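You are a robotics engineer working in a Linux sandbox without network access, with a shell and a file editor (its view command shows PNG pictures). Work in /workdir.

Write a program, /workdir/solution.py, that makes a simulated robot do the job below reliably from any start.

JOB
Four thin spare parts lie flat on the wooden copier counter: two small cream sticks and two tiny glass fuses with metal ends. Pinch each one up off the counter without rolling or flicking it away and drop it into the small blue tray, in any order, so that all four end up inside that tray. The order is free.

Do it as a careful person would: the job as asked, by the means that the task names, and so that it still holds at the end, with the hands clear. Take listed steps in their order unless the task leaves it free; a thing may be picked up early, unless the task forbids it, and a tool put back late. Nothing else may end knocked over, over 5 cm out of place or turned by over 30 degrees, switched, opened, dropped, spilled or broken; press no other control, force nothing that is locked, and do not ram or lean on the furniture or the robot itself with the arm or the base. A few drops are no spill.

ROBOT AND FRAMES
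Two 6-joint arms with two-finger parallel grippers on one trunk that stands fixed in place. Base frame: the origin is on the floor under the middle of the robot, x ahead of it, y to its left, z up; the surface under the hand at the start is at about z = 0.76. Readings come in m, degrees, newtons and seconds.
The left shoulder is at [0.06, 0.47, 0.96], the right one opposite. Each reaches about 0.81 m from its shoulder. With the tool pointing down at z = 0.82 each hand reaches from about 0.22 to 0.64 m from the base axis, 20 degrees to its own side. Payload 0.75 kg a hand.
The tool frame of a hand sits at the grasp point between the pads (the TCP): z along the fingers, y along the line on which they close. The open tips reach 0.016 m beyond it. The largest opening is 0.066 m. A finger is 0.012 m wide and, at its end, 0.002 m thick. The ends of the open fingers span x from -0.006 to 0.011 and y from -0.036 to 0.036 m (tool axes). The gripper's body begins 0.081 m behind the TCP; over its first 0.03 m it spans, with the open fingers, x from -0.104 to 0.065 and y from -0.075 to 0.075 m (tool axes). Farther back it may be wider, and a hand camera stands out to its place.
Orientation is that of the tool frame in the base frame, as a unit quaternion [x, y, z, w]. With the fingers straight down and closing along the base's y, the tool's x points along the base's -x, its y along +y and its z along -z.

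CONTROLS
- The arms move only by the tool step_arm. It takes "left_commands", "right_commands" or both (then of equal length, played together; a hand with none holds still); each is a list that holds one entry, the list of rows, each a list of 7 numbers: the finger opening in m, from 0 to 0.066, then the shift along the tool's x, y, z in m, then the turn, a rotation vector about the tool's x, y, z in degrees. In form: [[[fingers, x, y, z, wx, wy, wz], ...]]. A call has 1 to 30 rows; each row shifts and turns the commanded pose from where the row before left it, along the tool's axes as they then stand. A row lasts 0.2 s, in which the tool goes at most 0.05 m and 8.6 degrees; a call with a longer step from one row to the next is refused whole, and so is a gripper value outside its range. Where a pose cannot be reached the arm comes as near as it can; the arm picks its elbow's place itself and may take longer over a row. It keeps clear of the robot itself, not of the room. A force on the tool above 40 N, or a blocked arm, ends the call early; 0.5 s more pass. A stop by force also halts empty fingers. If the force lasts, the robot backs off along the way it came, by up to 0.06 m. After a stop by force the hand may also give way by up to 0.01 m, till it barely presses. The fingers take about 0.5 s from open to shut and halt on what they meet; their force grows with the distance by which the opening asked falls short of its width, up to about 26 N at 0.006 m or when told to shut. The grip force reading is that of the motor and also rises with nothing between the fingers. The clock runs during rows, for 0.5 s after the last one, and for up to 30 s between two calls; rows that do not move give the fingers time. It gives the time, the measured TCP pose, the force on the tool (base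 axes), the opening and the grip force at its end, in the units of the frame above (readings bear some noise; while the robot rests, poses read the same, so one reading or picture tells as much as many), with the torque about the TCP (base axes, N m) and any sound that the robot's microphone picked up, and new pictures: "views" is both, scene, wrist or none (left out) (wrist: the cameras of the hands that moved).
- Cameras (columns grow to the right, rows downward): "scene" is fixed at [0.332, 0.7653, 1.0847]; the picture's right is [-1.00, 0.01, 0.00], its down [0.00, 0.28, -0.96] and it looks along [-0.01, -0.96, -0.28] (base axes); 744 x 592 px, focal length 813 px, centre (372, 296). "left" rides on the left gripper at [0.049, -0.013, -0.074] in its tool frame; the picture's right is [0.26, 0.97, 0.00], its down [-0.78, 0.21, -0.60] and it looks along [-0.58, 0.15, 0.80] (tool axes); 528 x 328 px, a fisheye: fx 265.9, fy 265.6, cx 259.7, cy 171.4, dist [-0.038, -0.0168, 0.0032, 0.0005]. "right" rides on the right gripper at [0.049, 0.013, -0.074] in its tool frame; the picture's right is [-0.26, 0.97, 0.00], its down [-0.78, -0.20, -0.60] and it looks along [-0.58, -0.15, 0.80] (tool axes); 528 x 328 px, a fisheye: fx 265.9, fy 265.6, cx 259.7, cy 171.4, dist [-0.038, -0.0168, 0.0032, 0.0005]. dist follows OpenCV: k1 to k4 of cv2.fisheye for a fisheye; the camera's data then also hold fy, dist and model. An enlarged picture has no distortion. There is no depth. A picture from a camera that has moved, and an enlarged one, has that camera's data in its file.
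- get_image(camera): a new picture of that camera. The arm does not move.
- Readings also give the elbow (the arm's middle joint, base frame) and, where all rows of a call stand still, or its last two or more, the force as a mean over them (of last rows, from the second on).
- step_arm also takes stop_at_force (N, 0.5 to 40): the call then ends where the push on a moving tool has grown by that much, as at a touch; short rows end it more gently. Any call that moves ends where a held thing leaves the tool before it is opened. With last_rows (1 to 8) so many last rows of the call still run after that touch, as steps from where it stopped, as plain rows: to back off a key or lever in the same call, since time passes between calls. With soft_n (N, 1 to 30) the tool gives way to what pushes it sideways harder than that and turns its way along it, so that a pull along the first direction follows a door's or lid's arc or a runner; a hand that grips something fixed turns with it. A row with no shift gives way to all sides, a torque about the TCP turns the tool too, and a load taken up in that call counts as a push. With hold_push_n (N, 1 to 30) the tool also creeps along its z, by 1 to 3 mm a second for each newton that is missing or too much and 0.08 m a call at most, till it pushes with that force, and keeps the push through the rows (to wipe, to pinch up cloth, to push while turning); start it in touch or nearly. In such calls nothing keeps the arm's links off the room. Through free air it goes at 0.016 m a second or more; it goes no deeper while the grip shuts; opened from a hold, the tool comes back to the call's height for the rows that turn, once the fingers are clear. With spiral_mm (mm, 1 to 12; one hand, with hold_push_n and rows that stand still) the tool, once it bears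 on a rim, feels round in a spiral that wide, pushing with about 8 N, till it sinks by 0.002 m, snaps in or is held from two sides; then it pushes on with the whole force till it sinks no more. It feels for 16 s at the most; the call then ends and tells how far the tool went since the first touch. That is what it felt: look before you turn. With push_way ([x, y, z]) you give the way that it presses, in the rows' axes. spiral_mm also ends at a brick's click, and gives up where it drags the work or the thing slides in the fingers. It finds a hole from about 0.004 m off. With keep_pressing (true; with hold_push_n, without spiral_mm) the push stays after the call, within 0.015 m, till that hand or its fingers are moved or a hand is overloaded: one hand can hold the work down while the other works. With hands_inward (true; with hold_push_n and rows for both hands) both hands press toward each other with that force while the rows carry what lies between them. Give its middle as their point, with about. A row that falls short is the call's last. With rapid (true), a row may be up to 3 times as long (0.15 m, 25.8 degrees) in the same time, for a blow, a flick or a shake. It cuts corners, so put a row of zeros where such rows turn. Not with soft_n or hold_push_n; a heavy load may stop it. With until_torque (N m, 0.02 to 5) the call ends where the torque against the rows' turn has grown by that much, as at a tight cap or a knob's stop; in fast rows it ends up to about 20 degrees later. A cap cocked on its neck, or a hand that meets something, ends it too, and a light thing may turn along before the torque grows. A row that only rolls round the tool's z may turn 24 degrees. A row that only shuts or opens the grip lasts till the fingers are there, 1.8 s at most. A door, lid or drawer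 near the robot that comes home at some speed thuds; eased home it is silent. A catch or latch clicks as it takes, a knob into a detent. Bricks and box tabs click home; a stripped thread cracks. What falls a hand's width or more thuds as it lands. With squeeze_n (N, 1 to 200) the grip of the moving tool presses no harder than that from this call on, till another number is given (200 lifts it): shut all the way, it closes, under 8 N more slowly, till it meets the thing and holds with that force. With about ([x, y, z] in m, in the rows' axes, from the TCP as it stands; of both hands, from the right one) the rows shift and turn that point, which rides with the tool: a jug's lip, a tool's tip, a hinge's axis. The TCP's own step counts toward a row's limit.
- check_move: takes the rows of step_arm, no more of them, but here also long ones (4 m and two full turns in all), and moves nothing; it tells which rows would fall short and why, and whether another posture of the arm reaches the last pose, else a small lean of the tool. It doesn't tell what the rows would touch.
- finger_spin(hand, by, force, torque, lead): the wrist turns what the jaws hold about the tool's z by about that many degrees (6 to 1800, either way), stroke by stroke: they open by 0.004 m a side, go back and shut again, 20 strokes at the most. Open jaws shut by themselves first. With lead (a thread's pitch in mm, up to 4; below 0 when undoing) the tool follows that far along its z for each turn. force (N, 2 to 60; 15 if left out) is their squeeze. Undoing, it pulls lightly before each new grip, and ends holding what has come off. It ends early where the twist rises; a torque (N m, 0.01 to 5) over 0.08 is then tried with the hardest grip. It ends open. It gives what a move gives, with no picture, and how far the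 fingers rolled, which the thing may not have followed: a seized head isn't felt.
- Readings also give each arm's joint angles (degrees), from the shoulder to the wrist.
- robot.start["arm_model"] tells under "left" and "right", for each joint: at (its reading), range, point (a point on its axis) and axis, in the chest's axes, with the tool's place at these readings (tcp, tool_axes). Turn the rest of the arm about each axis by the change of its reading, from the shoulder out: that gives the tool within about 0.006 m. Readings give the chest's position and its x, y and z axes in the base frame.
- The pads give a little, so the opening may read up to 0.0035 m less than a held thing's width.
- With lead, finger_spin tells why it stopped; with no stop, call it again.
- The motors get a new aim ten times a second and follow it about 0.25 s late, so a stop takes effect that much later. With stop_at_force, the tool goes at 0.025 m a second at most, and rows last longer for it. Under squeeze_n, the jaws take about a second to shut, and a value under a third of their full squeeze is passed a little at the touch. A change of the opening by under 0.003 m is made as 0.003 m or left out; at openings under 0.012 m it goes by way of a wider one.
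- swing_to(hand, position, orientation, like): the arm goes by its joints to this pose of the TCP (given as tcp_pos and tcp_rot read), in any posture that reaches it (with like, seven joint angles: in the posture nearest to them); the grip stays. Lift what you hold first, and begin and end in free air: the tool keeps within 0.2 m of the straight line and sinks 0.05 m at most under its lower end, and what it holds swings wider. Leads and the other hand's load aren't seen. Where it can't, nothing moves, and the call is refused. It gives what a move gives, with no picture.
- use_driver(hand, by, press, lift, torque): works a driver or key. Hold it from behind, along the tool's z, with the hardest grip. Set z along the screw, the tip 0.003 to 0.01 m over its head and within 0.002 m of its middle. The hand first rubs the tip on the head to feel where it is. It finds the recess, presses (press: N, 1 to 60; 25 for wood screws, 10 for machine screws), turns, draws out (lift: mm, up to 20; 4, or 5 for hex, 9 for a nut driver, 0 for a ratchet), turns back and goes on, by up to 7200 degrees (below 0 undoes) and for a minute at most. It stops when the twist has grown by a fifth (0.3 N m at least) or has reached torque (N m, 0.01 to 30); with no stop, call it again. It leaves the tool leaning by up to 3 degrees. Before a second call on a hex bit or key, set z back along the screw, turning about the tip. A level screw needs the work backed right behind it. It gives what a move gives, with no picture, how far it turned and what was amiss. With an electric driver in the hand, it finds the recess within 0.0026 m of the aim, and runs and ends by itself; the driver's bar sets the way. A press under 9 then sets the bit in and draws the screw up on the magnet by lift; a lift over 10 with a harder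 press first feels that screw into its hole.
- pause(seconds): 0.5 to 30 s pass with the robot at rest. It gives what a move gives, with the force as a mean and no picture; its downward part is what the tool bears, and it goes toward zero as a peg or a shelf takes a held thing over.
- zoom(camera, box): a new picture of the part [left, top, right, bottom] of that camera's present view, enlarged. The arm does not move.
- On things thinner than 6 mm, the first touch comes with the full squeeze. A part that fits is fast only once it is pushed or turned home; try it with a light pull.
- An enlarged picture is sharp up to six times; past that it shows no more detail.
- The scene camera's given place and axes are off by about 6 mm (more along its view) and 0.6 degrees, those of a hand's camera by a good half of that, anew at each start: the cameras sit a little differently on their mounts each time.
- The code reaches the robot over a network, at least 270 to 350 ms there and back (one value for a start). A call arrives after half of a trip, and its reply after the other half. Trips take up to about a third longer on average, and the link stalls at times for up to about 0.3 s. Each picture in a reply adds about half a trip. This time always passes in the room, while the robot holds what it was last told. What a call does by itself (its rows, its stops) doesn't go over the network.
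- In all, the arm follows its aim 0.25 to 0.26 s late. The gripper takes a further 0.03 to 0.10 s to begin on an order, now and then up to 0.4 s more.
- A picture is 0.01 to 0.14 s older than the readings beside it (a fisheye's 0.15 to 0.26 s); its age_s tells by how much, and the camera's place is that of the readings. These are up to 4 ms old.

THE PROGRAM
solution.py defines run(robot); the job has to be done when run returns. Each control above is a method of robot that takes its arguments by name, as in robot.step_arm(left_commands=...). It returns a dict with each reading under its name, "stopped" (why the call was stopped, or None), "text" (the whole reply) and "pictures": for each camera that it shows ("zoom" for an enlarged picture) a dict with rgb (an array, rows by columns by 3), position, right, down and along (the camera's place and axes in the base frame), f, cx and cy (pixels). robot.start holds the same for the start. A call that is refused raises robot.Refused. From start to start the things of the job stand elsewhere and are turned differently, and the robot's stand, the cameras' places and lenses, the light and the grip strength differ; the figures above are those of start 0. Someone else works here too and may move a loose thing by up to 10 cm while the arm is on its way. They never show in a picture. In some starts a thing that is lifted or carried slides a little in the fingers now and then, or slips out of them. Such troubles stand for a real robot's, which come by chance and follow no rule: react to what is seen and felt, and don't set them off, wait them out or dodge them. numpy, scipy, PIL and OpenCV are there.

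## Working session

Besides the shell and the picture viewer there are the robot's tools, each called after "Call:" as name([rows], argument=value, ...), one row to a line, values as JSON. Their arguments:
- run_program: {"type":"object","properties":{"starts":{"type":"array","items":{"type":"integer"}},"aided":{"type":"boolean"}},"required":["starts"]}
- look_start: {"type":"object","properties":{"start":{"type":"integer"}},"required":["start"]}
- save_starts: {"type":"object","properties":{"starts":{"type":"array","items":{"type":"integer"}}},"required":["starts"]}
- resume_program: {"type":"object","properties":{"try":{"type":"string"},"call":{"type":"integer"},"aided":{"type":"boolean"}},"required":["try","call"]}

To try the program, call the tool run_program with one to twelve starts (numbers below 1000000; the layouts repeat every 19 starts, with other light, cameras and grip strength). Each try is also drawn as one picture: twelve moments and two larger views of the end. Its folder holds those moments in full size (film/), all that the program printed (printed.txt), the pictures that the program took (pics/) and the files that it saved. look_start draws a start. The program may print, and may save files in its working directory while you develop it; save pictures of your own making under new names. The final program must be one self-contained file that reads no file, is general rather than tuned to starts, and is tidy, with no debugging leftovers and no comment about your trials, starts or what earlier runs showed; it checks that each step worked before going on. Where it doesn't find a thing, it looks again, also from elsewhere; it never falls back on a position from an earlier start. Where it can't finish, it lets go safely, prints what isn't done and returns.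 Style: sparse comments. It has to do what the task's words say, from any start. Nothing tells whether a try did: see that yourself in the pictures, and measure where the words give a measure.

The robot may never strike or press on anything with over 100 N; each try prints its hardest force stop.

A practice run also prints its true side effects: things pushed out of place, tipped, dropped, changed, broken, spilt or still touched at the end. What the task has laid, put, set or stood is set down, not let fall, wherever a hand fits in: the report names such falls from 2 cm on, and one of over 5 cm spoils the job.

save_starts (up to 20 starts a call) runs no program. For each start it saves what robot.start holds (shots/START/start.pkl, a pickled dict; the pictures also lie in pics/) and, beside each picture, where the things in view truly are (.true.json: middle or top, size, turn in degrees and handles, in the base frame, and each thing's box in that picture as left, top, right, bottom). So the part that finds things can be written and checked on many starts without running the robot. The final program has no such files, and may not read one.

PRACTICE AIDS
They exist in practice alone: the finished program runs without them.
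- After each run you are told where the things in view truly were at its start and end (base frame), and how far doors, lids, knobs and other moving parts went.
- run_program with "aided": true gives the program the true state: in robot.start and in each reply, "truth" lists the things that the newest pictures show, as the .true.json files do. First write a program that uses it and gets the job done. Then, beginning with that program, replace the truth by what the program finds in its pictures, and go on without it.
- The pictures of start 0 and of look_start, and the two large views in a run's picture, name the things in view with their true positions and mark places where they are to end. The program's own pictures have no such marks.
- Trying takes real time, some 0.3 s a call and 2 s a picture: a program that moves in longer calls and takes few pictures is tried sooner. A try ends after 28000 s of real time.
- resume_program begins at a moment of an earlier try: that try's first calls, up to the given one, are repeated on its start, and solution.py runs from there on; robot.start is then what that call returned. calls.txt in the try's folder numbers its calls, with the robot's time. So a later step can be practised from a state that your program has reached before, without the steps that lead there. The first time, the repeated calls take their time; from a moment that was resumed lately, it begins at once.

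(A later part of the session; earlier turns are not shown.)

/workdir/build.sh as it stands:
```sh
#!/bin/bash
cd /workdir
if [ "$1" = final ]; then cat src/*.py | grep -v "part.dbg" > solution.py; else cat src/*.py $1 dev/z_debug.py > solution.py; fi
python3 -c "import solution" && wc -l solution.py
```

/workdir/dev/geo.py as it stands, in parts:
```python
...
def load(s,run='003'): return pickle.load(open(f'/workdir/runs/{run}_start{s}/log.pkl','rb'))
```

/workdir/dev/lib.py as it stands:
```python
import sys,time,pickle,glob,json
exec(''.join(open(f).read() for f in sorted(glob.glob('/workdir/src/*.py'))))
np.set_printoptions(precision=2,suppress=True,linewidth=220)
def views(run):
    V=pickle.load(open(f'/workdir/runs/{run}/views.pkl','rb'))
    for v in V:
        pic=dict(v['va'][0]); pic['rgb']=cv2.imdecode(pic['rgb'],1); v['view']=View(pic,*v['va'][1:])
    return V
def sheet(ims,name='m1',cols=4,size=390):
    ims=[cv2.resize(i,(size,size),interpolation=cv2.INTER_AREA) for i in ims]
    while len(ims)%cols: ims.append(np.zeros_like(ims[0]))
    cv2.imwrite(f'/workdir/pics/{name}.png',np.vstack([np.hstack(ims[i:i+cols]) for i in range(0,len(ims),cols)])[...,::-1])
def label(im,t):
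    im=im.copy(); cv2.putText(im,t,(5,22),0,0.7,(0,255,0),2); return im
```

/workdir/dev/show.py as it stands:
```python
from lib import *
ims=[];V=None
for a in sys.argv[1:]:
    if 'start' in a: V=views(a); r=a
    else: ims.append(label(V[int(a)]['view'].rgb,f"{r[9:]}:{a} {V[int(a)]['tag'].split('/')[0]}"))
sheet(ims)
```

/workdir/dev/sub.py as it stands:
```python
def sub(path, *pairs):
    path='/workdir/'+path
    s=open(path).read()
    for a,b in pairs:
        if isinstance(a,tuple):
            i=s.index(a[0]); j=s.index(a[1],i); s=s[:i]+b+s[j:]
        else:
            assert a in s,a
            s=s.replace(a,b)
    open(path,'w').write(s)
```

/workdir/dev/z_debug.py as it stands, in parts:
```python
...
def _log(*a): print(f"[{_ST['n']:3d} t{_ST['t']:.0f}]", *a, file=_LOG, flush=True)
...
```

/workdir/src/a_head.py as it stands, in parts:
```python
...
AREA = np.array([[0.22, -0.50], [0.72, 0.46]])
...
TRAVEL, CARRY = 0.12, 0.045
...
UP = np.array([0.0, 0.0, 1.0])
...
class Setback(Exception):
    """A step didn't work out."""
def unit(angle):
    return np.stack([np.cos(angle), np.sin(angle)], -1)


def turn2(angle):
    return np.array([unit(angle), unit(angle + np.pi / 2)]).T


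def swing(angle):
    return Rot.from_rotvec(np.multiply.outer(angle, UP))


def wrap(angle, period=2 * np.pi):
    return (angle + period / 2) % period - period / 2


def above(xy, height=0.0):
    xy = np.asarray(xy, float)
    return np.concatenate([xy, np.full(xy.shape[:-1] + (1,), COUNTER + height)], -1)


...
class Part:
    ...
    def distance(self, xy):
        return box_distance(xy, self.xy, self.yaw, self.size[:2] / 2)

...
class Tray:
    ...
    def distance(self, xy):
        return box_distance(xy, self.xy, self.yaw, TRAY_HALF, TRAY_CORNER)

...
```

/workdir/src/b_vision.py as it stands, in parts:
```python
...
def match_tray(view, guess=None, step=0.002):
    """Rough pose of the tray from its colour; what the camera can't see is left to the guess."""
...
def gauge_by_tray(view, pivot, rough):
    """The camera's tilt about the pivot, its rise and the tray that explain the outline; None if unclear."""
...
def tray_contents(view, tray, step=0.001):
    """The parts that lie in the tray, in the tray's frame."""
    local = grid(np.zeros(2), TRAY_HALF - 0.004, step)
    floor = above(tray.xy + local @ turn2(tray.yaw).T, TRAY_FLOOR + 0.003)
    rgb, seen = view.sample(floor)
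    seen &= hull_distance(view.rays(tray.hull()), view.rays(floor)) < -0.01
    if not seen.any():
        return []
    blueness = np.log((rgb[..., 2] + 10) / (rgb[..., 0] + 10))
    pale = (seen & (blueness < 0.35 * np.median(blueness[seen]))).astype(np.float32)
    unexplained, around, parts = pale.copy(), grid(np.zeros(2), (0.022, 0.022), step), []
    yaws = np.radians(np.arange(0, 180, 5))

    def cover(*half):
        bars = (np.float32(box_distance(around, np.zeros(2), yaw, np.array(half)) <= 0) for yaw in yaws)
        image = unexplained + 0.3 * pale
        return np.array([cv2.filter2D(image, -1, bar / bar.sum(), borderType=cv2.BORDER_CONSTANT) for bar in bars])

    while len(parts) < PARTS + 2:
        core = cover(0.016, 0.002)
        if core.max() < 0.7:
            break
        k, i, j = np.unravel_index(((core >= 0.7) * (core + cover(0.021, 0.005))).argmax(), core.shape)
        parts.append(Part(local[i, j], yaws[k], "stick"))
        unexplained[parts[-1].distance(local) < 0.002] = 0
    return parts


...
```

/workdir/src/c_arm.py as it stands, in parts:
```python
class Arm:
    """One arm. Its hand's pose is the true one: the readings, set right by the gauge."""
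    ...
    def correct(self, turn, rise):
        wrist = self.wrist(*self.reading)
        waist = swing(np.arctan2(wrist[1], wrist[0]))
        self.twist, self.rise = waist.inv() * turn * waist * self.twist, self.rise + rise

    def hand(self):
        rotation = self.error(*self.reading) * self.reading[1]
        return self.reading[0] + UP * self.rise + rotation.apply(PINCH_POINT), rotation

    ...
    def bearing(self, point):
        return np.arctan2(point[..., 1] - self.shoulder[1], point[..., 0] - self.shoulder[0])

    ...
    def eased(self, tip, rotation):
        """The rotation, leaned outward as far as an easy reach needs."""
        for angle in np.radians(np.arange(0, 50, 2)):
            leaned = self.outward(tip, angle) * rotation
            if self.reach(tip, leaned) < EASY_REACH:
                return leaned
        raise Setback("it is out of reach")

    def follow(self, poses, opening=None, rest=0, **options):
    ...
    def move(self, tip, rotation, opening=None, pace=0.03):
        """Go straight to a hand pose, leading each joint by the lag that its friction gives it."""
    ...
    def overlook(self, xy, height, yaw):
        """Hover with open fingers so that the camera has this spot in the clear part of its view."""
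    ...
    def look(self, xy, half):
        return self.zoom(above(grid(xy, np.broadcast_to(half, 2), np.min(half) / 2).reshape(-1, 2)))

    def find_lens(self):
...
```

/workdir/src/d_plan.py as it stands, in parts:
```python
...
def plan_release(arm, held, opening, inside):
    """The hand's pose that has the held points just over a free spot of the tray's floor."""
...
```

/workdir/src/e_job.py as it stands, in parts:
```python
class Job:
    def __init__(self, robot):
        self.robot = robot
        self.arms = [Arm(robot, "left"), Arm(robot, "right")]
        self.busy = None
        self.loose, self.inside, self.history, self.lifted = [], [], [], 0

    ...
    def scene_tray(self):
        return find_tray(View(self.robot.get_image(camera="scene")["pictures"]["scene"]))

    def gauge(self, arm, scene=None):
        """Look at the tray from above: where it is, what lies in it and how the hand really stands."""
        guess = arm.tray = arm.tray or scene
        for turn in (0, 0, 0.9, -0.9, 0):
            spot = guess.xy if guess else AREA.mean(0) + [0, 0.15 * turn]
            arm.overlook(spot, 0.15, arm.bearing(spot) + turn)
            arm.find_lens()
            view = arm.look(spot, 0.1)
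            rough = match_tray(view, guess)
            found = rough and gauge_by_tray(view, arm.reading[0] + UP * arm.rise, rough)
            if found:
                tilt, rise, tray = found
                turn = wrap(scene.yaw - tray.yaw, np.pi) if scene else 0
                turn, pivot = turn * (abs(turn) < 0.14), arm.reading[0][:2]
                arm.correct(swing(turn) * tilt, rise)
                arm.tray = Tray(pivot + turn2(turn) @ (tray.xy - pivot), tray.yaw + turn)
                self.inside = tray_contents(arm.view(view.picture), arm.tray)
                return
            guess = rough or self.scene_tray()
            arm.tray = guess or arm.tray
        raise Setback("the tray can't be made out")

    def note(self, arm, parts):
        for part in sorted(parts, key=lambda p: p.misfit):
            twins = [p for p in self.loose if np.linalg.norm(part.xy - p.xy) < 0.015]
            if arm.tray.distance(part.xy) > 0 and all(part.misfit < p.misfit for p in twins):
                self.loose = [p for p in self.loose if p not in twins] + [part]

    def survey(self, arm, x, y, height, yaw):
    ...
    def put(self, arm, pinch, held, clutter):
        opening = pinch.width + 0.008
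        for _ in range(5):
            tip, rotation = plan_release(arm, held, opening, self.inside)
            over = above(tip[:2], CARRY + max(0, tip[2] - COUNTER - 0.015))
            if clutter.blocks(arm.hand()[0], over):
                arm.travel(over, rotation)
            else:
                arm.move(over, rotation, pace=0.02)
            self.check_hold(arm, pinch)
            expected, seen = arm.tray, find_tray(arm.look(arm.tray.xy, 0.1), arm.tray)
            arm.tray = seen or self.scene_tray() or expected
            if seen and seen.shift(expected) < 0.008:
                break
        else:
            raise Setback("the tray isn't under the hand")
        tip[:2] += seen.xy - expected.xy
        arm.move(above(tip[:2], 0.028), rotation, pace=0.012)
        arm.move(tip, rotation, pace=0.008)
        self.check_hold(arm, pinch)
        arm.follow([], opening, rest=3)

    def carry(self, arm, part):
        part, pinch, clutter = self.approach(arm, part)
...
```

View /workdir/pics/m1.png

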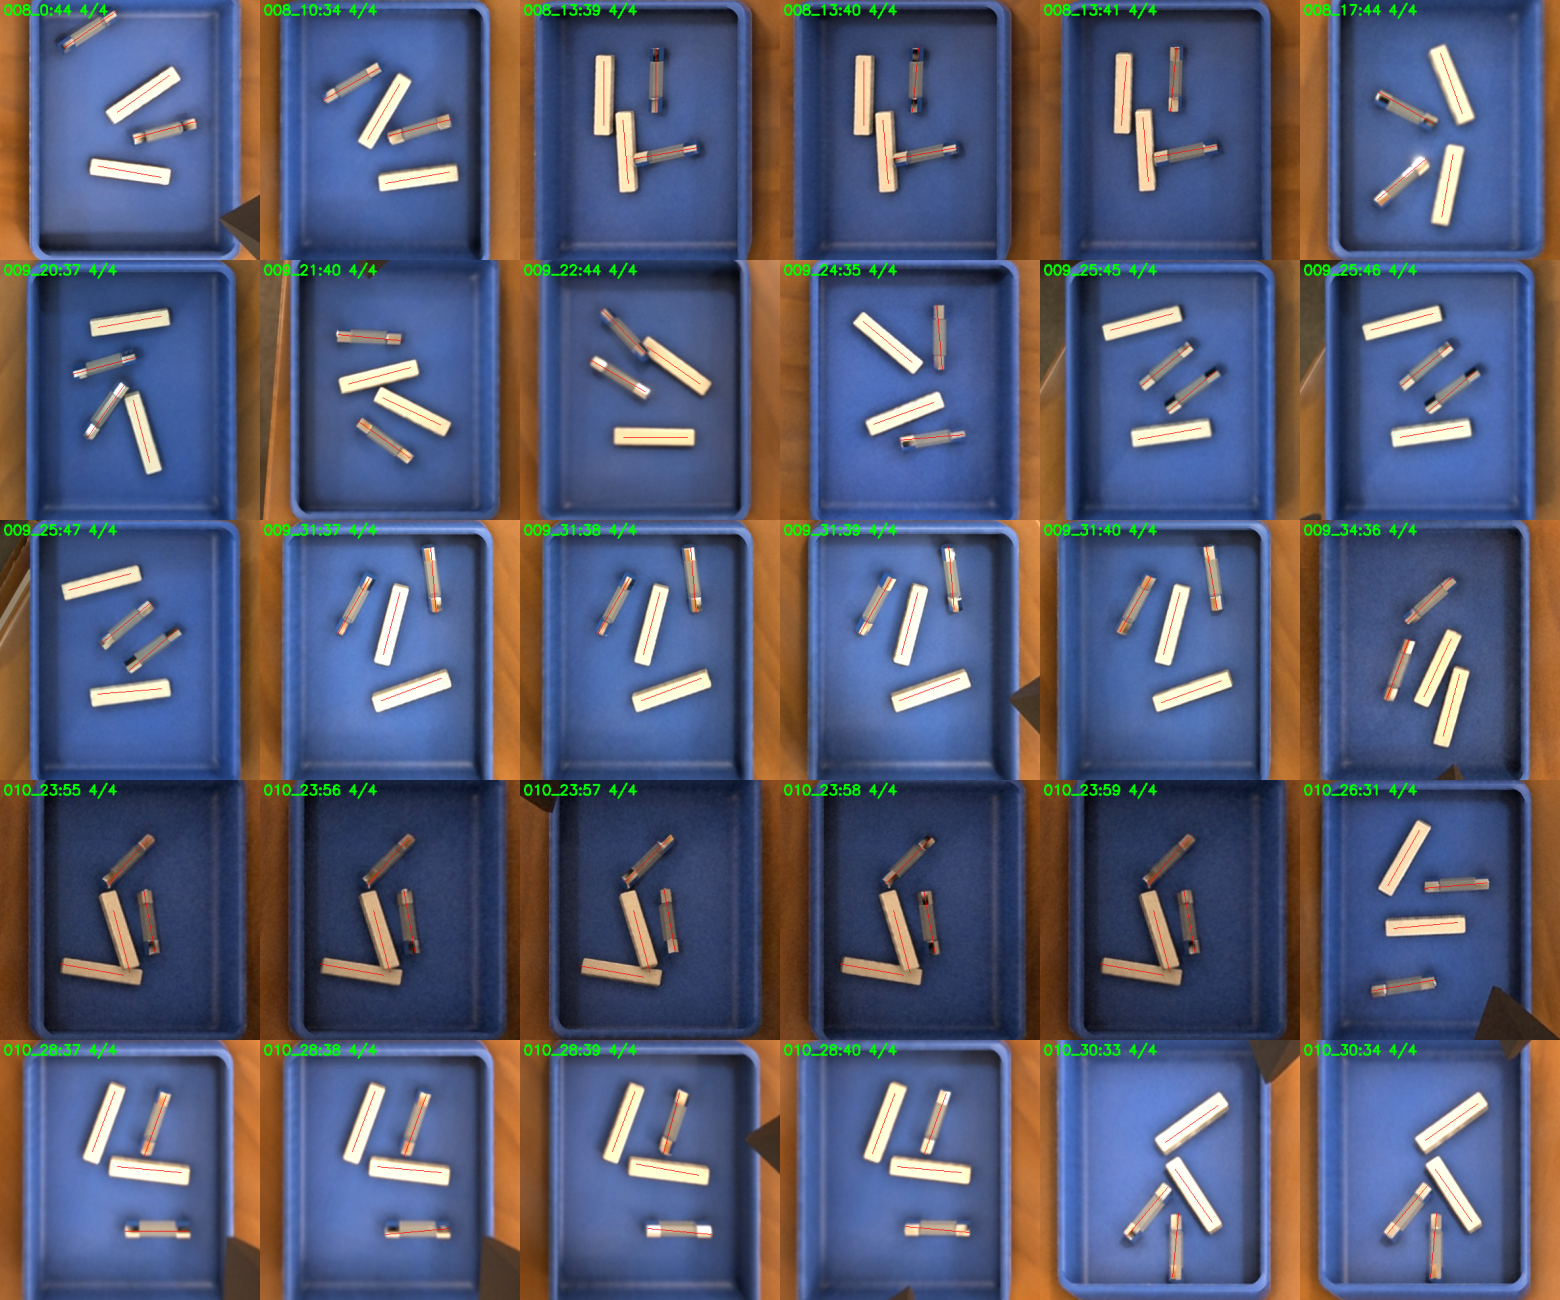

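```bash
cd /workdir/dev; sed -i 's/while len(parts) < PARTS + 2:/while len(parts) < PARTS:/' ../src/b_vision.py; cat t13.py; python3 - <<'E'
import pickle,numpy as np
np.set_printoptions(precision=2,suppress=True,linewidth=200)
L=pickle.load(open('layouts.pkl','rb'))
print(type(L)); 
for k,v in (L.items() if isinstance(L,dict) else enumerate(L)):
    print(k,str(v)[:330])
    if k>1: break
E
```

```text
from lib import *
class R: start=pickle.load(open('/workdir/shots/0/start.pkl','rb'))
arm=Arm(R,'right'); arm.tray=Tray(np.array([0.4,0.15]),0.3)
def f(p):
    if not p: return '--'
    e=np.degrees((swing(-p.skew)*p.tilt*DOWN.inv()).as_euler("YXZ")); return f"{'E' if p.width>0.02 else 'A'}l{-e[0]:.0f}r{e[1]:.0f}s{p.skew}:{p.cost:.0f}"
t0=time.time()
for kind in('stick','fuse'):
  for r in(0.64,0.68,0.70,0.72,0.735):
    print(kind,r,[f(plan_pinch(arm,Part(arm.shoulder[:2]+r*unit(0.5),0.5+np.radians(a),kind),())) for a in range(0,91,15)])
print(time.time()-t0)
arm.tray=Tray(np.array([0.45,-0.05]),0.3)
for kind in('stick','fuse'):
  for gap in(0,0.003,0.006,0.01):
    print(kind,gap,[f(plan_pinch(arm,arm.tray.place(Part(unit(a)*(TRAY_HALF[k%2]+gap+SIZES[kind][1]/2),a+np.pi/2,kind)),())) for k,a in enumerate(np.arange(4)*np.pi/2)])
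<class 'dict'>
0 [{'name': 'bridge saddle', 'centre': [0.53, 0.192, 0.762], 'size': [0.008, 0.04, 0.004], 'yaw': 154.0, 'tilt': 0, 'foot_top_z': [0.76, 0.764]}, {'name': 'bridge saddle', 'centre': [0.48, -0.275, 0.762], 'size': [0.008, 0.04, 0.004], 'yaw': -46.0, 'tilt': 0, 'foot_top_z': [0.76, 0.764], 'box': [188, 139, 211, 154]}, {'name': 'gla
1 [{'name': 'bridge saddle', 'centre': [0.563, 0.122, 0.762], 'size': [0.008, 0.04, 0.004], 'yaw': 132.0, 'tilt': 0, 'foot_top_z': [0.76, 0.764]}, {'name': 'bridge saddle', 'centre': [0.459, -0.15, 0.762], 'size': [0.008, 0.04, 0.004], 'yaw': -150.0, 'tilt': 0, 'foot_top_z': [0.76, 0.764], 'box': [273, 110, 298, 129]}, {'name': 'g
2 [{'name': 'bridge saddle', 'centre': [0.358, 0.043, 0.762], 'size': [0.008, 0.04, 0.004], 'yaw': 130.0, 'tilt': 0, 'foot_top_z': [0.76, 0.764], 'box': [432, 5, 454, 32]}, {'name': 'bridge saddle', 'centre': [0.481, -0.118, 0.762], 'size': [0.008, 0.04, 0.004], 'yaw': 83.0, 'tilt': 0, 'foot_top_z': [0.76, 0.764]}, {'name': 'glass
```

```bash
cd /workdir/dev; cat > t18.py <<'E'
from lib import *
class R: start=pickle.load(open('/workdir/shots/0/start.pkl','rb'))
L=pickle.load(open('layouts.pkl','rb'))
S=np.array([[0.06,0.47],[0.06,-0.47]])
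for k,v in L.items():
    tr=[t for t in v if 'tray' in t['name'] and abs(t['size'][2]-0.02)<0.003]
    P=[t for t in v if t['name'] in('bridge saddle',) or 'fuse' in t['name']]
    c=np.array(tr[0]['centre'][:2]) if tr else None
    print(k,'tray',c,np.linalg.norm(S-c,axis=1) if tr else [t['name'] for t in v],' parts',[ (tuple(np.round(p['centre'][:2],2).tolist()),tuple(np.linalg.norm(S-p['centre'][:2],axis=1).round(2).tolist())) for p in P])
arm=Arm(R,'right')
held=np.c_[np.linspace(-.02,.02,5),np.zeros((5,2))]
for r in (0.66,0.70,0.72,0.74,0.76):
    arm.tray=Tray(arm.shoulder[:2]+r*unit(0.8),0.3)
    try: tip,rot=plan_release(arm,held,0.016,[]); print(r,tip,np.degrees(np.arccos(-rot.apply(UP)[2])))
    except Setback as e: print(r,e)
E
python3 t18.py
```

```text
0 tray None ['bridge saddle', 'bridge saddle', 'glass fuse', 'glass fuse', 'label dish', 'card in a pouch', 'rubber stamp', 'card in a pouch', 'index card', 'comb punch', 'pouch press']  parts [((0.53, 0.19), (0.55, 0.81)), ((0.48, -0.28), (0.86, 0.46)), ((0.37, 0.22), (0.4, 0.76)), ((0.41, -0.11), (0.68, 0.5))]
1 tray None ['bridge saddle', 'bridge saddle', 'glass fuse', 'glass fuse', 'label dish', 'rubber stamp', 'card in a pouch', 'index card', 'comb punch', 'pouch press']  parts [((0.56, 0.12), (0.61, 0.78)), ((0.46, -0.15), (0.74, 0.51)), ((0.55, 0.25), (0.54, 0.87)), ((0.45, -0.29), (0.86, 0.43))]
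2 tray None ['bridge saddle', 'bridge saddle', 'glass fuse', 'glass fuse', 'label dish', 'rubber stamp', 'index card', 'card in a pouch', 'comb punch', 'pouch press']  parts [((0.36, 0.04), (0.52, 0.59)), ((0.48, -0.12), (0.72, 0.55)), ((0.54, 0.1), (0.61, 0.75)), ((0.49, -0.25), (0.84, 0.48))]
3 tray None ['bridge saddle', 'bridge saddle', 'glass fuse', 'glass fuse', 'card in a pouch', 'label dish', 'rubber stamp', 'card in a pouch', 'index card', 'comb punch', 'pouch press']  parts [((0.4, 0.3), (0.38, 0.84)), ((0.49, -0.13), (0.74, 0.55)), ((0.45, 0.28), (0.44, 0.84)), ((0.45, -0.05), (0.65, 0.58))]
4 tray None ['bridge saddle', 'bridge saddle', 'glass fuse', 'glass fuse', 'label dish', 'card in a pouch', 'rubber stamp', 'index card', 'card in a pouch', 'comb punch', 'pouch press']  parts [((0.31, -0.02), (0.55, 0.52)), ((0.32, -0.12), (0.65, 0.44)), ((0.44, 0.18), (0.48, 0.75)), ((0.39, -0.38), (0.92, 0.35))]
5 tray None ['bridge saddle', 'bridge saddle', 'glass fuse', 'glass fuse', 'label dish', 'rubber stamp', 'index card', 'card in a pouch', 'pupil tray', 'comb punch', 'pouch press']  parts [((0.34, 0.25), (0.35, 0.77)), ((0.31, -0.21), (0.72, 0.36)), ((0.47, 0.18), (0.5, 0.77)), ((0.38, -0.18), (0.72, 0.44))]
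6 tray None ['bridge saddle', 'bridge saddle', 'glass fuse', 'glass fuse', 'label dish', 'rubber stamp', 'card in a pouch', 'comb punch', 'pouch press']  parts [((0.48, -0.01), (0.64, 0.63)), ((0.51, -0.14), (0.76, 0.55)), ((0.3, 0.18), (0.38, 0.69)), ((0.4, -0.21), (0.76, 0.43))]
7 tray None ['bridge saddle', 'bridge saddle', 'glass fuse', 'glass fuse', 'label dish', 'rubber stamp', 'card in a pouch', 'index card', 'comb punch', 'pouch press']  parts [((0.33, 0.15), (0.42, 0.67)), ((0.48, -0.18), (0.77, 0.52)), ((0.48, 0.22), (0.48, 0.81)), ((0.42, -0.27), (0.82, 0.41))]
8 tray None ['bridge saddle', 'bridge saddle', 'glass fuse', 'glass fuse', 'label dish', 'card in a pouch', 'rubber stamp', 'card in a pouch', 'comb punch', 'pouch press']  parts [((0.48, 0.14), (0.53, 0.74)), ((0.53, -0.18), (0.8, 0.55)), ((0.35, 0.17), (0.42, 0.7)), ((0.49, -0.22), (0.81, 0.5))]
9 tray None ['bridge saddle', 'bridge saddle', 'glass fuse', 'glass fuse', 'label dish', 'rubber stamp', 'index card', 'comb punch', 'pouch press']  parts [((0.48, 0.12), (0.55, 0.72)), ((0.49, -0.15), (0.75, 0.54)), ((0.57, 0.2), (0.58, 0.84)), ((0.52, -0.27), (0.87, 0.51))]
10 tray None ['bridge saddle', 'bridge saddle', 'glass fuse', 'glass fuse', 'label dish', 'card in a pouch', 'rubber stamp', 'index card', 'comb punch', 'pouch press']  parts [((0.35, 0.12), (0.45, 0.66)), ((0.57, -0.05), (0.72, 0.66)), ((0.41, 0.1), (0.51, 0.67)), ((0.56, -0.1), (0.76, 0.63))]
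11 tray None ['bridge saddle', 'bridge saddle', 'glass fuse', 'glass fuse', 'rubber stamp', 'index card', 'label dish', 'card in a pouch', 'pupil tray', 'comb punch', 'pouch press']  parts [((0.34, -0.02), (0.56, 0.53)), ((0.31, -0.29), (0.8, 0.31)), ((0.35, 0.04), (0.52, 0.59)), ((0.31, -0.19), (0.7, 0.38))]
12 tray None ['bridge saddle', 'bridge saddle', 'glass fuse', 'glass fuse', 'label dish', 'card in a pouch', 'rubber stamp', 'index card', 'comb punch', 'pouch press']  parts [((0.43, 0.21), (0.45, 0.77)), ((0.61, -0.12), (0.81, 0.65)), ((0.56, 0.15), (0.6, 0.79)), ((0.59, -0.24), (0.88, 0.58))]
13 tray None ['bridge saddle', 'bridge saddle', 'glass fuse', 'glass fuse', 'label dish', 'rubber stamp', 'card in a pouch', 'index card', 'comb punch', 'pouch press']  parts [((0.49, 0.1), (0.57, 0.71)), ((0.42, -0.12), (0.69, 0.5)), ((0.48, 0.14), (0.54, 0.74)), ((0.36, -0.15), (0.69, 0.44))]
14 tray None ['bridge saddle', 'bridge saddle', 'glass fuse', 'glass fuse', 'label dish', 'card in a pouch', 'rubber stamp', 'index card', 'comb punch', 'pouch press']  parts [((0.38, 0.08), (0.5, 0.64)), ((0.48, -0.12), (0.73, 0.55)), ((0.4, 0.17), (0.45, 0.72)), ((0.57, -0.12), (0.78, 0.62))]
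15 tray None ['bridge saddle', 'bridge saddle', 'glass fuse', 'glass fuse', 'label dish', 'card in a pouch', 'rubber stamp', 'index card', 'comb punch', 'pouch press']  parts [((0.48, 0.16), (0.52, 0.76)), ((0.34, -0.11), (0.64, 0.46)), ((0.42, 0.17), (0.47, 0.73)), ((0.36, -0.21), (0.74, 0.39))]
16 tray None ['bridge saddle', 'bridge saddle', 'glass fuse', 'glass fuse', 'label dish', 'card in a pouch', 'rubber stamp', 'index card', 'comb punch', 'pouch press']  parts [((0.32, 0.15), (0.41, 0.68)), ((0.48, -0.14), (0.74, 0.53)), ((0.47, 0.26), (0.46, 0.83)), ((0.54, -0.14), (0.78, 0.59))]
17 tray None ['bridge saddle', 'bridge saddle', 'glass fuse', 'glass fuse', 'label dish', 'card in a pouch', 'rubber stamp', 'index card', 'comb punch', 'pouch press']  parts [((0.57, 0.23), (0.56, 0.87)), ((0.34, -0.13), (0.66, 0.44)), ((0.4, 0.16), (0.46, 0.72)), ((0.5, -0.17), (0.78, 0.53))]
18 tray None ['bridge saddle', 'bridge saddle', 'glass fuse', 'glass fuse', 'rubber stamp', 'label dish', 'index card', 'card in a pouch', 'pupil tray', 'comb punch', 'pouch press']  parts [((0.47, 0.13), (0.54, 0.73)), ((0.5, -0.23), (0.83, 0.5)), ((0.35, 0.2), (0.4, 0.73)), ((0.35, -0.14), (0.68, 0.43))]
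0.66 [ 0.5  -0.    0.78] 24.999999999999975
0.7 [0.52 0.03 0.78] 34.999999999999986
0.72 [0.54 0.04 0.78] 39.99999999999999
0.74 [0.55 0.05 0.78] 39.99999999999999
0.76 [0.56 0.04 0.78] 39.99999999999999
```

```bash
cd /workdir/dev; cat > t18.py <<'E'
from lib import *
L=pickle.load(open('layouts.pkl','rb'))
S=np.array([[0.06,0.47],[0.06,-0.47]])
for k,v in L.items():
    tr=[t for t in v if t['name']=='label dish']
    c=np.array(tr[0]['centre'][:2]); print(k,c,np.linalg.norm(S-c,axis=1),tr[0]['yaw'],[(t['name'],t['centre'][:2],t['size'],t['yaw']) for t in v if t['name'] in('comb punch','pouch press')] if k in(14,12,10) else '')
E
python3 t18.py
```

```text
0 [0.41 0.06] [0.54 0.64] 11.0 
1 [ 0.43 -0.03] [0.62 0.58] 123.0 
2 [ 0.39 -0.08] [0.65 0.51] -85.0 
3 [0.41 0.09] [0.52 0.66] -119.0 
4 [ 0.46 -0.01] [0.62 0.61] 113.0 
5 [ 0.36 -0.01] [0.57 0.55] -172.0 
6 [ 0.34 -0.05] [0.59 0.51] -60.0 
7 [0.38 0.02] [0.55 0.59] -103.0 
8 [ 0.4  -0.09] [0.65 0.51] 61.0 
9 [ 0.52 -0.02] [0.68 0.64] -130.0 
10 [ 0.41 -0.02] [0.61 0.57] -96.0 [('comb punch', [np.float64(0.73), np.float64(0.07)], [0.34, 0.26, 0.1], -90), ('pouch press', [np.float64(0.709), np.float64(0.44)], [0.28, 0.243, 0.1], -90)]
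11 [ 0.46 -0.07] [0.67 0.57] -79.0 
12 [0.48 0.03] [0.6  0.65] -120.0 [('comb punch', [np.float64(0.7799999999999999), np.float64(0.07)], [0.34, 0.26, 0.1], -90), ('pouch press', [np.float64(0.7589999999999999), np.float64(0.44)], [0.28, 0.243, 0.1], -90)]
13 [ 0.44 -0.06] [0.65 0.56] -1.0 
14 [ 0.5  -0.01] [0.65 0.64] -7.0 [('comb punch', [np.float64(0.73), np.float64(0.07)], [0.34, 0.26, 0.1], -90), ('pouch press', [np.float64(0.709), np.float64(0.44)], [0.28, 0.243, 0.1], -90)]
15 [ 0.46 -0.11] [0.7  0.54] 89.0 
16 [0.34 0.01] [0.54 0.56] -164.0 
17 [0.46 0.  ] [0.61 0.62] -84.0 
18 [0.41 0.02] [0.58 0.6 ] -20.0 
```

```bash
cd /workdir/dev; cat > x_trouble.py <<'E'


# ---- staged troubles, for development only ----
_put0, _n = Job.put, [0]
def _put(self, arm, pinch, held, clutter):
    _n[0] += 1; k = _n[0] + int(abs(self.robot.start["left_tcp_pos"][0]) * 1e4) % 2 * 10
    tip, rotation = arm.hand()
    def slip(xy):
        goal = above(xy, CARRY); arm.move(goal, arm.eased(goal, rotation), pace=0.02)
        arm.follow([], pinch.width + 0.008, rest=3); arm.follow([], 0, rest=6)
        _log("STAGED slip at", xy); raise Setback("staged slip")
    way = tip[:2] - arm.tray.xy
    line = arm.tray.xy + np.linspace(0, 1, 200)[:, None] * way
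    def at(d): return line[np.abs(arm.tray.distance(line) - d).argmin()]
    if k in (1,): slip(at(0.012))
    if k in (3, 14): slip(at(-0.002))
    if k in (11,): slip(at(0.04))
    if k in (5, 13):
        for a in self.arms: a.tray = Tray(a.tray.xy + 0.08 * unit(k), a.tray.yaw + 0.3)
        _log("STAGED tray shift")
    return _put0(self, arm, pinch, held, clutter)
Job.put = _put
E
sed -i 's/^_put0, _n = Job.put, \[0\]/_put0, _cnt = Job.put, [0]/; s/_n\[0\]/_cnt[0]/g' x_trouble.py
python3 - <<'E'
from sub import sub
sub('src/e_job.py',(("    def gauge(self","    def note(self"),'''    def gauge(self, arm, scene=None):
        """Look at the tray from above: where it is, what lies in it and how the hand really stands."""
        guess = arm.tray = arm.tray or scene
        sightings = []
        for turn in (0, 0.9, -0.9, 0):
            spot = guess.xy if guess else AREA.mean(0) + [0, 0.15 * turn]
            arm.overlook(spot, 0.15, arm.bearing(spot) + turn)
            arm.find_lens()
            view = arm.look(spot, 0.1)
            rough = match_tray(view, guess)
            found = rough and gauge_by_tray(view, arm.reading[0] + UP * arm.rise, rough)
            if not found:
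                guess = rough or self.scene_tray()
                arm.tray = guess or arm.tray
                continue
            tilt, rise, tray = found
            error = wrap(scene.yaw - tray.yaw, np.pi) if scene else 0
            error, pivot = error * (abs(error) < 0.14), arm.reading[0][:2]
            arm.correct(swing(error) * tilt, rise)
            guess = arm.tray = Tray(pivot + turn2(error) @ (tray.xy - pivot), tray.yaw + error)
            sightings.append(tray_contents(arm.view(view.picture), arm.tray))
            self.inside = max(sightings, key=len)
            if len(self.inside) >= self.released or len(sightings) == 3:
                return
        if not sightings:
            raise Setback("the tray can't be made out")

'''),
("self.loose, self.inside, self.history, self.lifted = [], [], [], 0","self.loose, self.inside, self.history = [], [], []\n        self.lifted = self.released = 0"),
("        arm.follow([], opening, rest=3)\n","        arm.follow([], opening, rest=3)\n        self.released += 1\n"))
E
cd ..; ./build.sh dev/x_trouble.py
```

```text
1137 solution.py
```

Call:
run_program(starts=[23,28,21,22])

```text
start 23: the program ran to its end; ended at 302 s after 162 calls; force stops 0; side effects: none; picture: runs/011_start23/film.png
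truly, at the start (base frame, m): bridge saddle middle [0.308, -0.017, 0.762], turned 55.0 degrees; label dish top [0.459, -0.009, 0.764], turned 113.0 degrees; bridge saddle middle [0.323, -0.121, 0.762], turned -59.0 degrees; glass fuse middle [0.445, 0.179, 0.763], turned -17.0 degrees; glass fuse middle [0.394, -0.383, 0.763], turned 150.0 degrees; rubber stamp middle [0.48, -0.37, 0.799], turned -90.0 degrees; label dish middle [0.459, -0.009, 0.77], turned 113.0 degrees; index card middle [0.38, -0.48, 0.761], turned -90.0 degrees; card in a pouch middle [0.4, 0.3, 0.761], turned -87.0 degrees; comb punch lever middle [0.729, 0.02, 1.026], turned to -0.0 degrees (shut 0.0, open 60.0)
truly, at the end (base frame, m): bridge saddle middle [0.464, 0.003, 0.766], turned -93.0 degrees; label dish top [0.459, -0.009, 0.764], turned 113.0 degrees; bridge saddle middle [0.451, -0.026, 0.766], turned 125.0 degrees; glass fuse middle [0.448, 0.03, 0.767], turned -24.0 degrees; glass fuse middle [0.48, -0.031, 0.767], turned 116.0 degrees; card in a pouch middle [0.4, 0.3, 0.761], turned -87.0 degrees; rubber stamp middle [0.48, -0.37, 0.799], turned -90.0 degrees; index card middle [0.38, -0.48, 0.761], turned -90.0 degrees; card in a pouch middle [0.4, 0.47, 0.761], turned -90.0 degrees; pouch press power switch middle [0.525, 0.45, 0.787], turned to -0.0 degrees (shut 0.0, open 46.0); copier copy button middle [0.377, 0.68, 1.004], slid to -0.0 (shut 0.0, open 0.003); pouch press lid middle [0.656, 0.39, 0.855], turned to -0.0 degrees (shut 0.0, open 85.0); pouch press middle [0.659, 0.39, 0.81], turned -90.0 degrees; label dish middle [0.459, -0.009, 0.77], turned 113.0 degrees; pupil tray middle [0.7, -0.41, 0.78], turned -90.0 degrees
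truly, parts that move: comb punch lever turns from 0 (shut) to 60 (open) degrees: -0 at the start, -0 to -0 on the way, -0 at the end; pouch press power switch turns from 0 (shut) to 46 (open) degrees: -0 at the start, -0 to -0 on the way, -0 at the end; copier copy button slides from 0 (shut) to 3 (open) mm: -0 at the start, -0 to -0 on the way, -0 at the end; pouch press lid turns from 0 (shut) to 85 (open) degrees: -0 at the start, -0 to -0 on the way, -0 at the end
Setback: staged slip
Setback: staged slip
All parts are in the tray.

start 28: the program ran to its end; ended at 449 s after 236 calls; force stops 0; side effects: none; picture: runs/011_start28/film.png
truly, at the start (base frame, m): bridge saddle middle [0.479, 0.119, 0.762], turned -167.0 degrees; label dish top [0.523, -0.022, 0.764], turned -130.0 degrees; bridge saddle middle [0.491, -0.146, 0.762], turned -77.0 degrees; glass fuse middle [0.574, 0.198, 0.763], turned 20.0 degrees; glass fuse middle [0.523, -0.267, 0.763], turned -162.0 degrees; label dish middle [0.523, -0.022, 0.77], turned -130.0 degrees; card in a pouch middle [0.5, 0.35, 0.761], turned -87.0 degrees; rubber stamp middle [0.58, -0.32, 0.799], turned -90.0 degrees; index card middle [0.48, -0.43, 0.761], turned -90.0 degrees
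truly, at the end (base frame, m): bridge saddle middle [0.53, -0.012, 0.766], turned -143.0 degrees; label dish top [0.523, -0.022, 0.764], turned -130.0 degrees; bridge saddle middle [0.553, -0.001, 0.766], turned -107.0 degrees; glass fuse middle [0.512, -0.025, 0.767], turned -129.0 degrees; glass fuse middle [0.517, -0.051, 0.767], turned 120.0 degrees; card in a pouch middle [0.5, 0.35, 0.761], turned -87.0 degrees; index card middle [0.48, -0.43, 0.761], turned -90.0 degrees; rubber stamp middle [0.58, -0.32, 0.799], turned -90.0 degrees; card in a pouch middle [0.5, 0.52, 0.761], turned -90.0 degrees; copier copy button middle [0.477, 0.73, 1.004], slid to -0.0 (shut 0.0, open 0.003); label dish middle [0.523, -0.022, 0.77], turned -130.0 degrees
truly, parts that move: copier copy button slides from 0 (shut) to 3 (open) mm: -0 at the start, -0 to -0 on the way, -0 at the end; comb punch lever turns from 0 (shut) to 60 (open) degrees: -0 at the start, -0 to -0 on the way, -0 at the end; pouch press power switch turns from 0 (shut) to 46 (open) degrees: -0 at the start, -0 to -0 on the way, -0 at the end; pouch press lid turns from 0 (shut) to 85 (open) degrees: -0 at the start, -0 to -0 on the way, -0 at the end
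Setback: staged slip
Setback: the part isn't where it was seen
Setback: staged slip
Setback: there is no room to pinch the part
All parts are in the tray.

start 21: the program ran to its end; ended at 399 s after 213 calls; force stops 0; side effects: none; picture: runs/011_start21/film.png
truly, at the start (base frame, m): bridge saddle middle [0.358, 0.043, 0.762], turned 130.0 degrees; label dish top [0.393, -0.083, 0.764], turned -85.0 degrees; bridge saddle middle [0.481, -0.118, 0.762], turned 83.0 degrees; glass fuse middle [0.542, 0.101, 0.763], turned -101.0 degrees; glass fuse middle [0.49, -0.248, 0.763], turned -34.0 degrees; rubber stamp middle [0.53, -0.37, 0.799], turned -90.0 degrees; label dish middle [0.393, -0.083, 0.77], turned -85.0 degrees; card in a pouch middle [0.45, 0.3, 0.761], turned -87.0 degrees; index card middle [0.43, -0.48, 0.761], turned -90.0 degrees; comb punch lever middle [0.779, 0.02, 1.026], turned to -0.0 degrees (shut 0.0, open 60.0)
truly, at the end (base frame, m): bridge saddle middle [0.378, -0.075, 0.766], turned 153.0 degrees; label dish top [0.393, -0.084, 0.764], turned -85.0 degrees; bridge saddle middle [0.397, -0.121, 0.766], turned 141.0 degrees; glass fuse middle [0.4, -0.057, 0.767], turned -131.0 degrees; glass fuse middle [0.392, -0.097, 0.767], turned -35.0 degrees; card in a pouch middle [0.45, 0.3, 0.761], turned -87.0 degrees; rubber stamp middle [0.53, -0.37, 0.799], turned -90.0 degrees; index card middle [0.43, -0.48, 0.761], turned -90.0 degrees; card in a pouch middle [0.45, 0.47, 0.761], turned -90.0 degrees; label dish middle [0.393, -0.084, 0.77], turned -85.0 degrees; pouch press power switch middle [0.575, 0.45, 0.787], turned to -0.0 degrees (shut 0.0, open 46.0); copier copy button middle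 [0.427, 0.68, 1.004], slid to -0.0 (shut 0.0, open 0.003); pouch press lid middle [0.706, 0.39, 0.855], turned to -0.0 degrees (shut 0.0, open 85.0); pouch press middle [0.709, 0.39, 0.81], turned -90.0 degrees
truly, parts that move: comb punch lever turns from 0 (shut) to 60 (open) degrees: -0 at the start, -0 to -0 on the way, -0 at the end; pouch press power switch turns from 0 (shut) to 46 (open) degrees: -0 at the start, -0 to -0 on the way, -0 at the end; copier copy button slides from 0 (shut) to 3 (open) mm: -0 at the start, -0 to -0 on the way, -0 at the end; pouch press lid turns from 0 (shut) to 85 (open) degrees: -0 at the start, -0 to -0 on the way, -0 at the end
Setback: staged slip
Setback: staged slip
Setback: the part isn't where it was seen
All parts are in the tray.

start 22: the program ran to its end; ended at 392 s after 190 calls; force stops 0; side effects: none; picture: runs/011_start22/film.png
truly, at the start (base frame, m): bridge saddle middle [0.401, 0.302, 0.762], turned 160.0 degrees; label dish top [0.408, 0.088, 0.764], turned -119.0 degrees; bridge saddle middle [0.492, -0.131, 0.762], turned -137.0 degrees; glass fuse middle [0.451, 0.276, 0.763], turned -16.0 degrees; glass fuse middle [0.452, -0.049, 0.763], turned 128.0 degrees; card in a pouch middle [0.4, 0.4, 0.761], turned -87.0 degrees; pouch press lid middle [0.656, 0.49, 0.855], turned to -0.0 degrees (shut 0.0, open 85.0); pouch press power switch middle [0.525, 0.55, 0.787], turned to -0.0 degrees (shut 0.0, open 46.0); pouch press middle [0.659, 0.49, 0.81], turned -90.0 degrees; card in a pouch middle [0.4, 0.57, 0.761], turned -90.0 degrees; label dish middle [0.408, 0.088, 0.77], turned -119.0 degrees; comb punch lever middle [0.729, 0.12, 1.026], turned to -0.0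 degrees (shut 0.0, open 60.0); rubber stamp middle [0.48, -0.27, 0.799], turned -90.0 degrees; pouch press plug middle [0.867, 0.42, 0.885], turned -90.0 degrees; comb punch middle [0.68, 0.12, 0.81], turned -90.0 degrees; pouch press cord middle [0.834, 0.447, 0.792]
truly, at the end (base frame, m): bridge saddle middle [0.411, 0.157, 0.782], turned 161.0 degrees; label dish top [0.408, 0.088, 0.764], turned -119.0 degrees; bridge saddle middle [0.422, 0.09, 0.766], turned -133.0 degrees; glass fuse middle [0.402, 0.076, 0.767], turned 1.0 degrees; glass fuse middle [0.385, 0.072, 0.767], turned 170.0 degrees; index card middle [0.38, -0.38, 0.761], turned -90.0 degrees; card in a pouch middle [0.4, 0.4, 0.761], turned -87.0 degrees; rubber stamp middle [0.48, -0.27, 0.799], turned -90.0 degrees; label dish middle [0.408, 0.088, 0.77], turned -119.0 degrees; card in a pouch middle [0.4, 0.57, 0.761], turned -90.0 degrees; pouch press power switch middle [0.525, 0.55, 0.787], turned to -0.0 degrees (shut 0.0, open 46.0); pouch press lid middle [0.656, 0.49, 0.855], turned to -0.0 degrees (shut 0.0, open 85.0); pouch press middle [0.659, 0.49, 0.81], turned -90.0 degrees; pupil tray middle [0.7, -0.31, 0.78], turned -90.0 degrees; comb punch lever middle [0.729, 0.12, 1.026], turned to -0.0 degrees (shut 0.0, open 60.0)
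truly, parts that move: pouch press lid turns from 0 (shut) to 85 (open) degrees: -0 at the start, -0 to -0 on the way, -0 at the end; pouch press power switch turns from 0 (shut) to 46 (open) degrees: -0 at the start, -0 to -0 on the way, -0 at the end; comb punch lever turns from 0 (shut) to 60 (open) degrees: -0 at the start, -0 to -0 on the way, -0 at the end
Setback: staged slip
Setback: staged slip
Setback: the part isn't where it was seen
Setback: the part isn't where it was seen
Setback: the part isn't where it was seen
All parts are in the tray.
```

```bash
cd /workdir; python3 dev/summ.py 011 | cut -c1-330; grep -n "STAGED" runs/011*/log.txt; grep -n "tray_contents" runs/011_start22/log.txt | cut -c1-250
```

```text
== 011_start21
 |in0 z1 |S |in0 z5 |S
  19 l stick[356.1 41.9] m0.30 | yaw40 lean-10 roll3 skew0 off[10. 0. 1.5] w8 open22 cost2.6 |touch -3.9 n7 miss[0.1 -0.8 2.4] Fz12.3 |w0.0074 |w0.0 |!! carry staged slip z11 |in0 z12
  51 r stick[355. 4.1] m0.32 | yaw64 lean10 roll6 skew0 off[14. 0. 2.] w8 open22 cost5.9 |touch -1.1 n6 miss[0.5 -0. 2.5] Fz13.4 |w0.0072 |in1 z20
  79 r fuse[491.2 -246. ] m0.36 | yaw55 lean-10 roll0 skew0 off[6. 0. 0.9] w6 open20 cost1.8 |touch 0.0 n6 miss[0.4 0.3 2.6] Fz13. |w0.006 |in2 z27
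 110 r stick[481.3 -117.2] m0.37 | yaw-6 lean20 roll0 skew0 off[-1. 0. 1.7] w8 open22 cost2.5 |touch -1.8 n6 miss[0.2 1. 2.4] Fz10.6 |w0.0071 |w0.0 |!! carry staged slip z31 |in2 z32
 141 l fuse[534. 91.2] m0.38 | yaw-9 lean15 roll0 skew0 off[3. 0. 1.3] w6 open20 cost0.6 |touch -2.2 n8 miss[0.6 -0.2 2.4] Fz11.1 |w0.0054 |in3 z41
 174 r stick[447.1 -108.2] m0.38 | yaw-5 lean-10 roll0 skew0 off[10. 0. 0.9] w8 open22 cost17.5 |!! carry the part isn't where it was seen z43
 185 r stick[447. -109.] m0.40 | yaw-5 lean-5 roll3 skew0.2 off[11. -0.2 1. ] w8 open25 cost23.9 |touch -0.6 n5 miss[-0.5 -0.1 2.2] Fz16.6 |w0.0038 |in4 z51
== 011_start22
 |in0 z1 |S |in0 z5 |S
  19 l stick[404.1 300.7] m0.36 | yaw248 lean-5 roll0 skew0 off[7. 0. 0.4] w8 open22 cost1.0 |touch -0.0 n6 miss[-0.3 0.2 2.4] Fz20.6 |w0.0074 |w0.0 |!! carry staged slip z11 |in0 z12
  49 l fuse[456.3 273.9] m0.34 | yaw255 lean-0 roll0 skew0 off[0. 0. 0.] w6 open20 cost0.4 |touch -0.3 n6 miss[0.2 0.9 2.4] Fz19.6 |w0.0056 |in1 z20
  77 l stick[410.9 184.5] m0.38 | yaw249 lean5 roll0 skew0 off[1. 0. 0.4] w8 open22 cost0.4 |touch -0.1 n5 miss[0.2 0.1 2.4] Fz13.7 |w0.0075 |w0.0 |!! carry staged slip z24 |in2 z25
 103 r fuse[456.2 -51.3] m0.40 | yaw37 lean10 roll0 skew0 off[2. 0. 0.9] w6 open20 cost0.3 |touch 0.8 n4 miss[1.2 0.8 2.3] Fz10.6 |w0.0058 |in2 z31
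 133 r stick[492.7 -134.6] m0.47 | yaw-49 lean-0 roll0 skew0 off[0. 0. 0.] w8 open22 cost0.5 |touch 2.0 n7 miss[1.4 -0.1 2.6] Fz10. |w0.0075 |in3 z40
 165 l stick[424.8 168.8] m0.68 |!! carry the part isn't where it was seen z41
 171 l stick[418.3 157.5] m0.48 | yaw69 lean-20 roll-4 skew0 off[9. 0. 2.3] w8 open17 cost13.9 |!! carry the part isn't where it was seen z45
 181 l stick[419.2 157.6] m0.47 |!! carry the part isn't where it was seen z48 |in4 z51
== 011_start23
 |in0 z1 |S |in0 z5 |S
  18 r stick[324.4 -125. ] m0.32 | yaw31 lean-15 roll0 skew0 off[9. 0. 1.3] w8 open22 cost2.7 |touch 3.5 n6 miss[1. 0.8 2.5] Fz15. |w0.0068 |w0.0 |!! carry staged slip z11 |in0 z12
  48 r stick[375.8 -70. ] m0.32 | yaw35 lean-0 roll0 skew0 off[0. 0. 0.] w8 open22 cost0.0 |touch 1.1 n5 miss[0. 0.2 2.4] Fz13.7 |w0.0074 |in1 z20
  76 r stick[310. -20.6] m0.34 | yaw-35 lean-15 roll0 skew0 off[5. 0. 1.3] w8 open22 cost1.9 |touch 1.5 n6 miss[0.8 0.9 2.3] Fz19.9 |w0.0068 |in2 z28
 109 l fuse[452.6 180.6] m0.37 | yaw253 lean-0 roll0 skew0 off[0. 0. 0.] w6 open20 cost0.3 |touch 1.4 n4 miss[0.9 -0. 2.3] Fz12.5 |w0.0056 |w0.0 |!! carry staged slip z32 |in3 z33
 134 r fuse[395.1 -388. ] m0.44 | yaw60 lean-0 roll-6 skew0 off[8. 0. 1.] w6 open20 cost2.1 |touch 1.3 n4 miss[-0.3 -0.1 2.5] Fz22.2 |w0.0059 |in4 z39
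== 011_start28
 |in0 z1 |S |in0 z5 |S
  19 l stick[479.6 115.8] m0.32 | yaw-77 lean5 roll0 skew0 off[1. 0. 0.4] w8 open22 cost0.2 |touch -1.0 n5 miss[0.4 1.2 2.5] Fz11.7 |w0.007 |w0.0 |!! carry staged slip z11 |in0 z12
  48 l stick[488.4 71.5] m0.32 | yaw249 lean15 roll3 skew0 off[-1. 0. 1.9] w8 open22 cost2.3 |touch -1.0 n7 miss[0.8 -0.2 2.6] Fz11.6 |w0.007 |in1 z20
  77 l fuse[575.7 195.6] m0.35 | yaw-68 lean15 roll0 skew0 off[3. 0. 1.3] w6 open20 cost0.7 |!! carry the part isn't where it was seen z22
  88 l fuse[569.4 126.7] m0.34 | yaw-70 lean20 roll6 skew0 off[3. 0. 2.7] w6 open20 cost1.6 |touch -2.7 n8 miss[-0.3 -0.4 2.6] Fz10.9 |w0.0051 |in2 z31
 122 r stick[486.9 -138.4] m0.37 | yaw14 lean-0 roll0 skew0 off[0. 0. 0.] w8 open22 cost0.0 |touch -1.4 n5 miss[0.4 0.2 2.4] Fz9.9 |w0.0074 |w0.0 |!! carry staged slip z35 |in2 z36
 151 r stick[490.2 -105. ] m0.32 | |!! carry there is no room to pinch the part z39
 157 r fuse[520. -259.] m0.46 | yaw108 lean-0 roll0 skew0 off[0. 0. 0.] w6 open20 cost0.4 |touch -1.8 n6 miss[0.9 -0.3 2.4] Fz7.5 |w0.0054 |in3 z49 |in3 z50 |S |in3 z53 |S
 203 r stick[489.5 -104.3] m0.33 | yaw174 lean-20 roll-3 skew0 off[9. 0. 2.3] w8 open22 cost3.7 |touch 1.3 n5 miss[1.2 1.6 2.7] Fz7.6 |w0.007 |HIGH |w0.007 |in4 z62
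runs/011_start21/log.txt:78:[ 42 t87] STAGED slip at [0.4 0. ]
runs/011_start21/log.txt:186:[ 99 t185] STAGED tray shift
runs/011_start21/log.txt:246:[132 t240] STAGED slip at [ 0.4 -0.1]
runs/011_start22/log.txt:77:[ 41 t86] STAGED slip at [0.4 0.2]
runs/011_start22/log.txt:184:[ 98 t190] STAGED slip at [0.4 0.2]
runs/011_start22/log.txt:290:[153 t286] STAGED tray shift
runs/011_start23/log.txt:75:[ 40 t83] STAGED slip at [ 0.4 -0.1]
runs/011_start23/log.txt:180:[ 95 t176] STAGED tray shift
runs/011_start23/log.txt:245:[129 t242] STAGED slip at [0.5 0.1]
runs/011_start28/log.txt:76:[ 40 t82] STAGED slip at [0.5 0.1]
runs/011_start28/log.txt:211:[110 t206] STAGED tray shift
runs/011_start28/log.txt:272:[143 t259] STAGED slip at [ 0.5 -0.1]
11:[  6 t9]    tray_contents -> ()
27:[ 14 t32]    tray_contents -> ()
87:[ 45 t93]    tray_contents -> ()
145:[ 77 t153]    tray_contents -> (stick[-13.  -2.] y30 m0.00 [0])
194:[102 t198]    tray_contents -> (stick[-13.  -1.] y30 m0.00 [0], stick[50. 27.] y25 m0.00 [0])
245:[129 t242]    tray_contents -> (stick[-12.   0.] y30 m0.00 [0], stick[-23.  11.] y20 m0.00 [0])
310:[164 t306]    tray_contents -> (stick[  8. -11.] y75 m0.00 [0], stick[-10.   0.] y25 m0.00 [0], stick[-23.  11.] y20 m0.00 [0])
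378:[189 t388]    tray_contents -> (stick[  9. -10.] y75 m0.00 [0], stick[-26.  11.] y20 m0.00 [0], stick[-12.  -1.] y30 m0.00 [0], stick[50. 27.] y25 m0.00 [0])
```

```bash
cd /workdir/dev; python3 show.py 011_start22 25 31 40 41 44 45 48 51 011_start21 42 43 48 49
```

```text
(no output)
```

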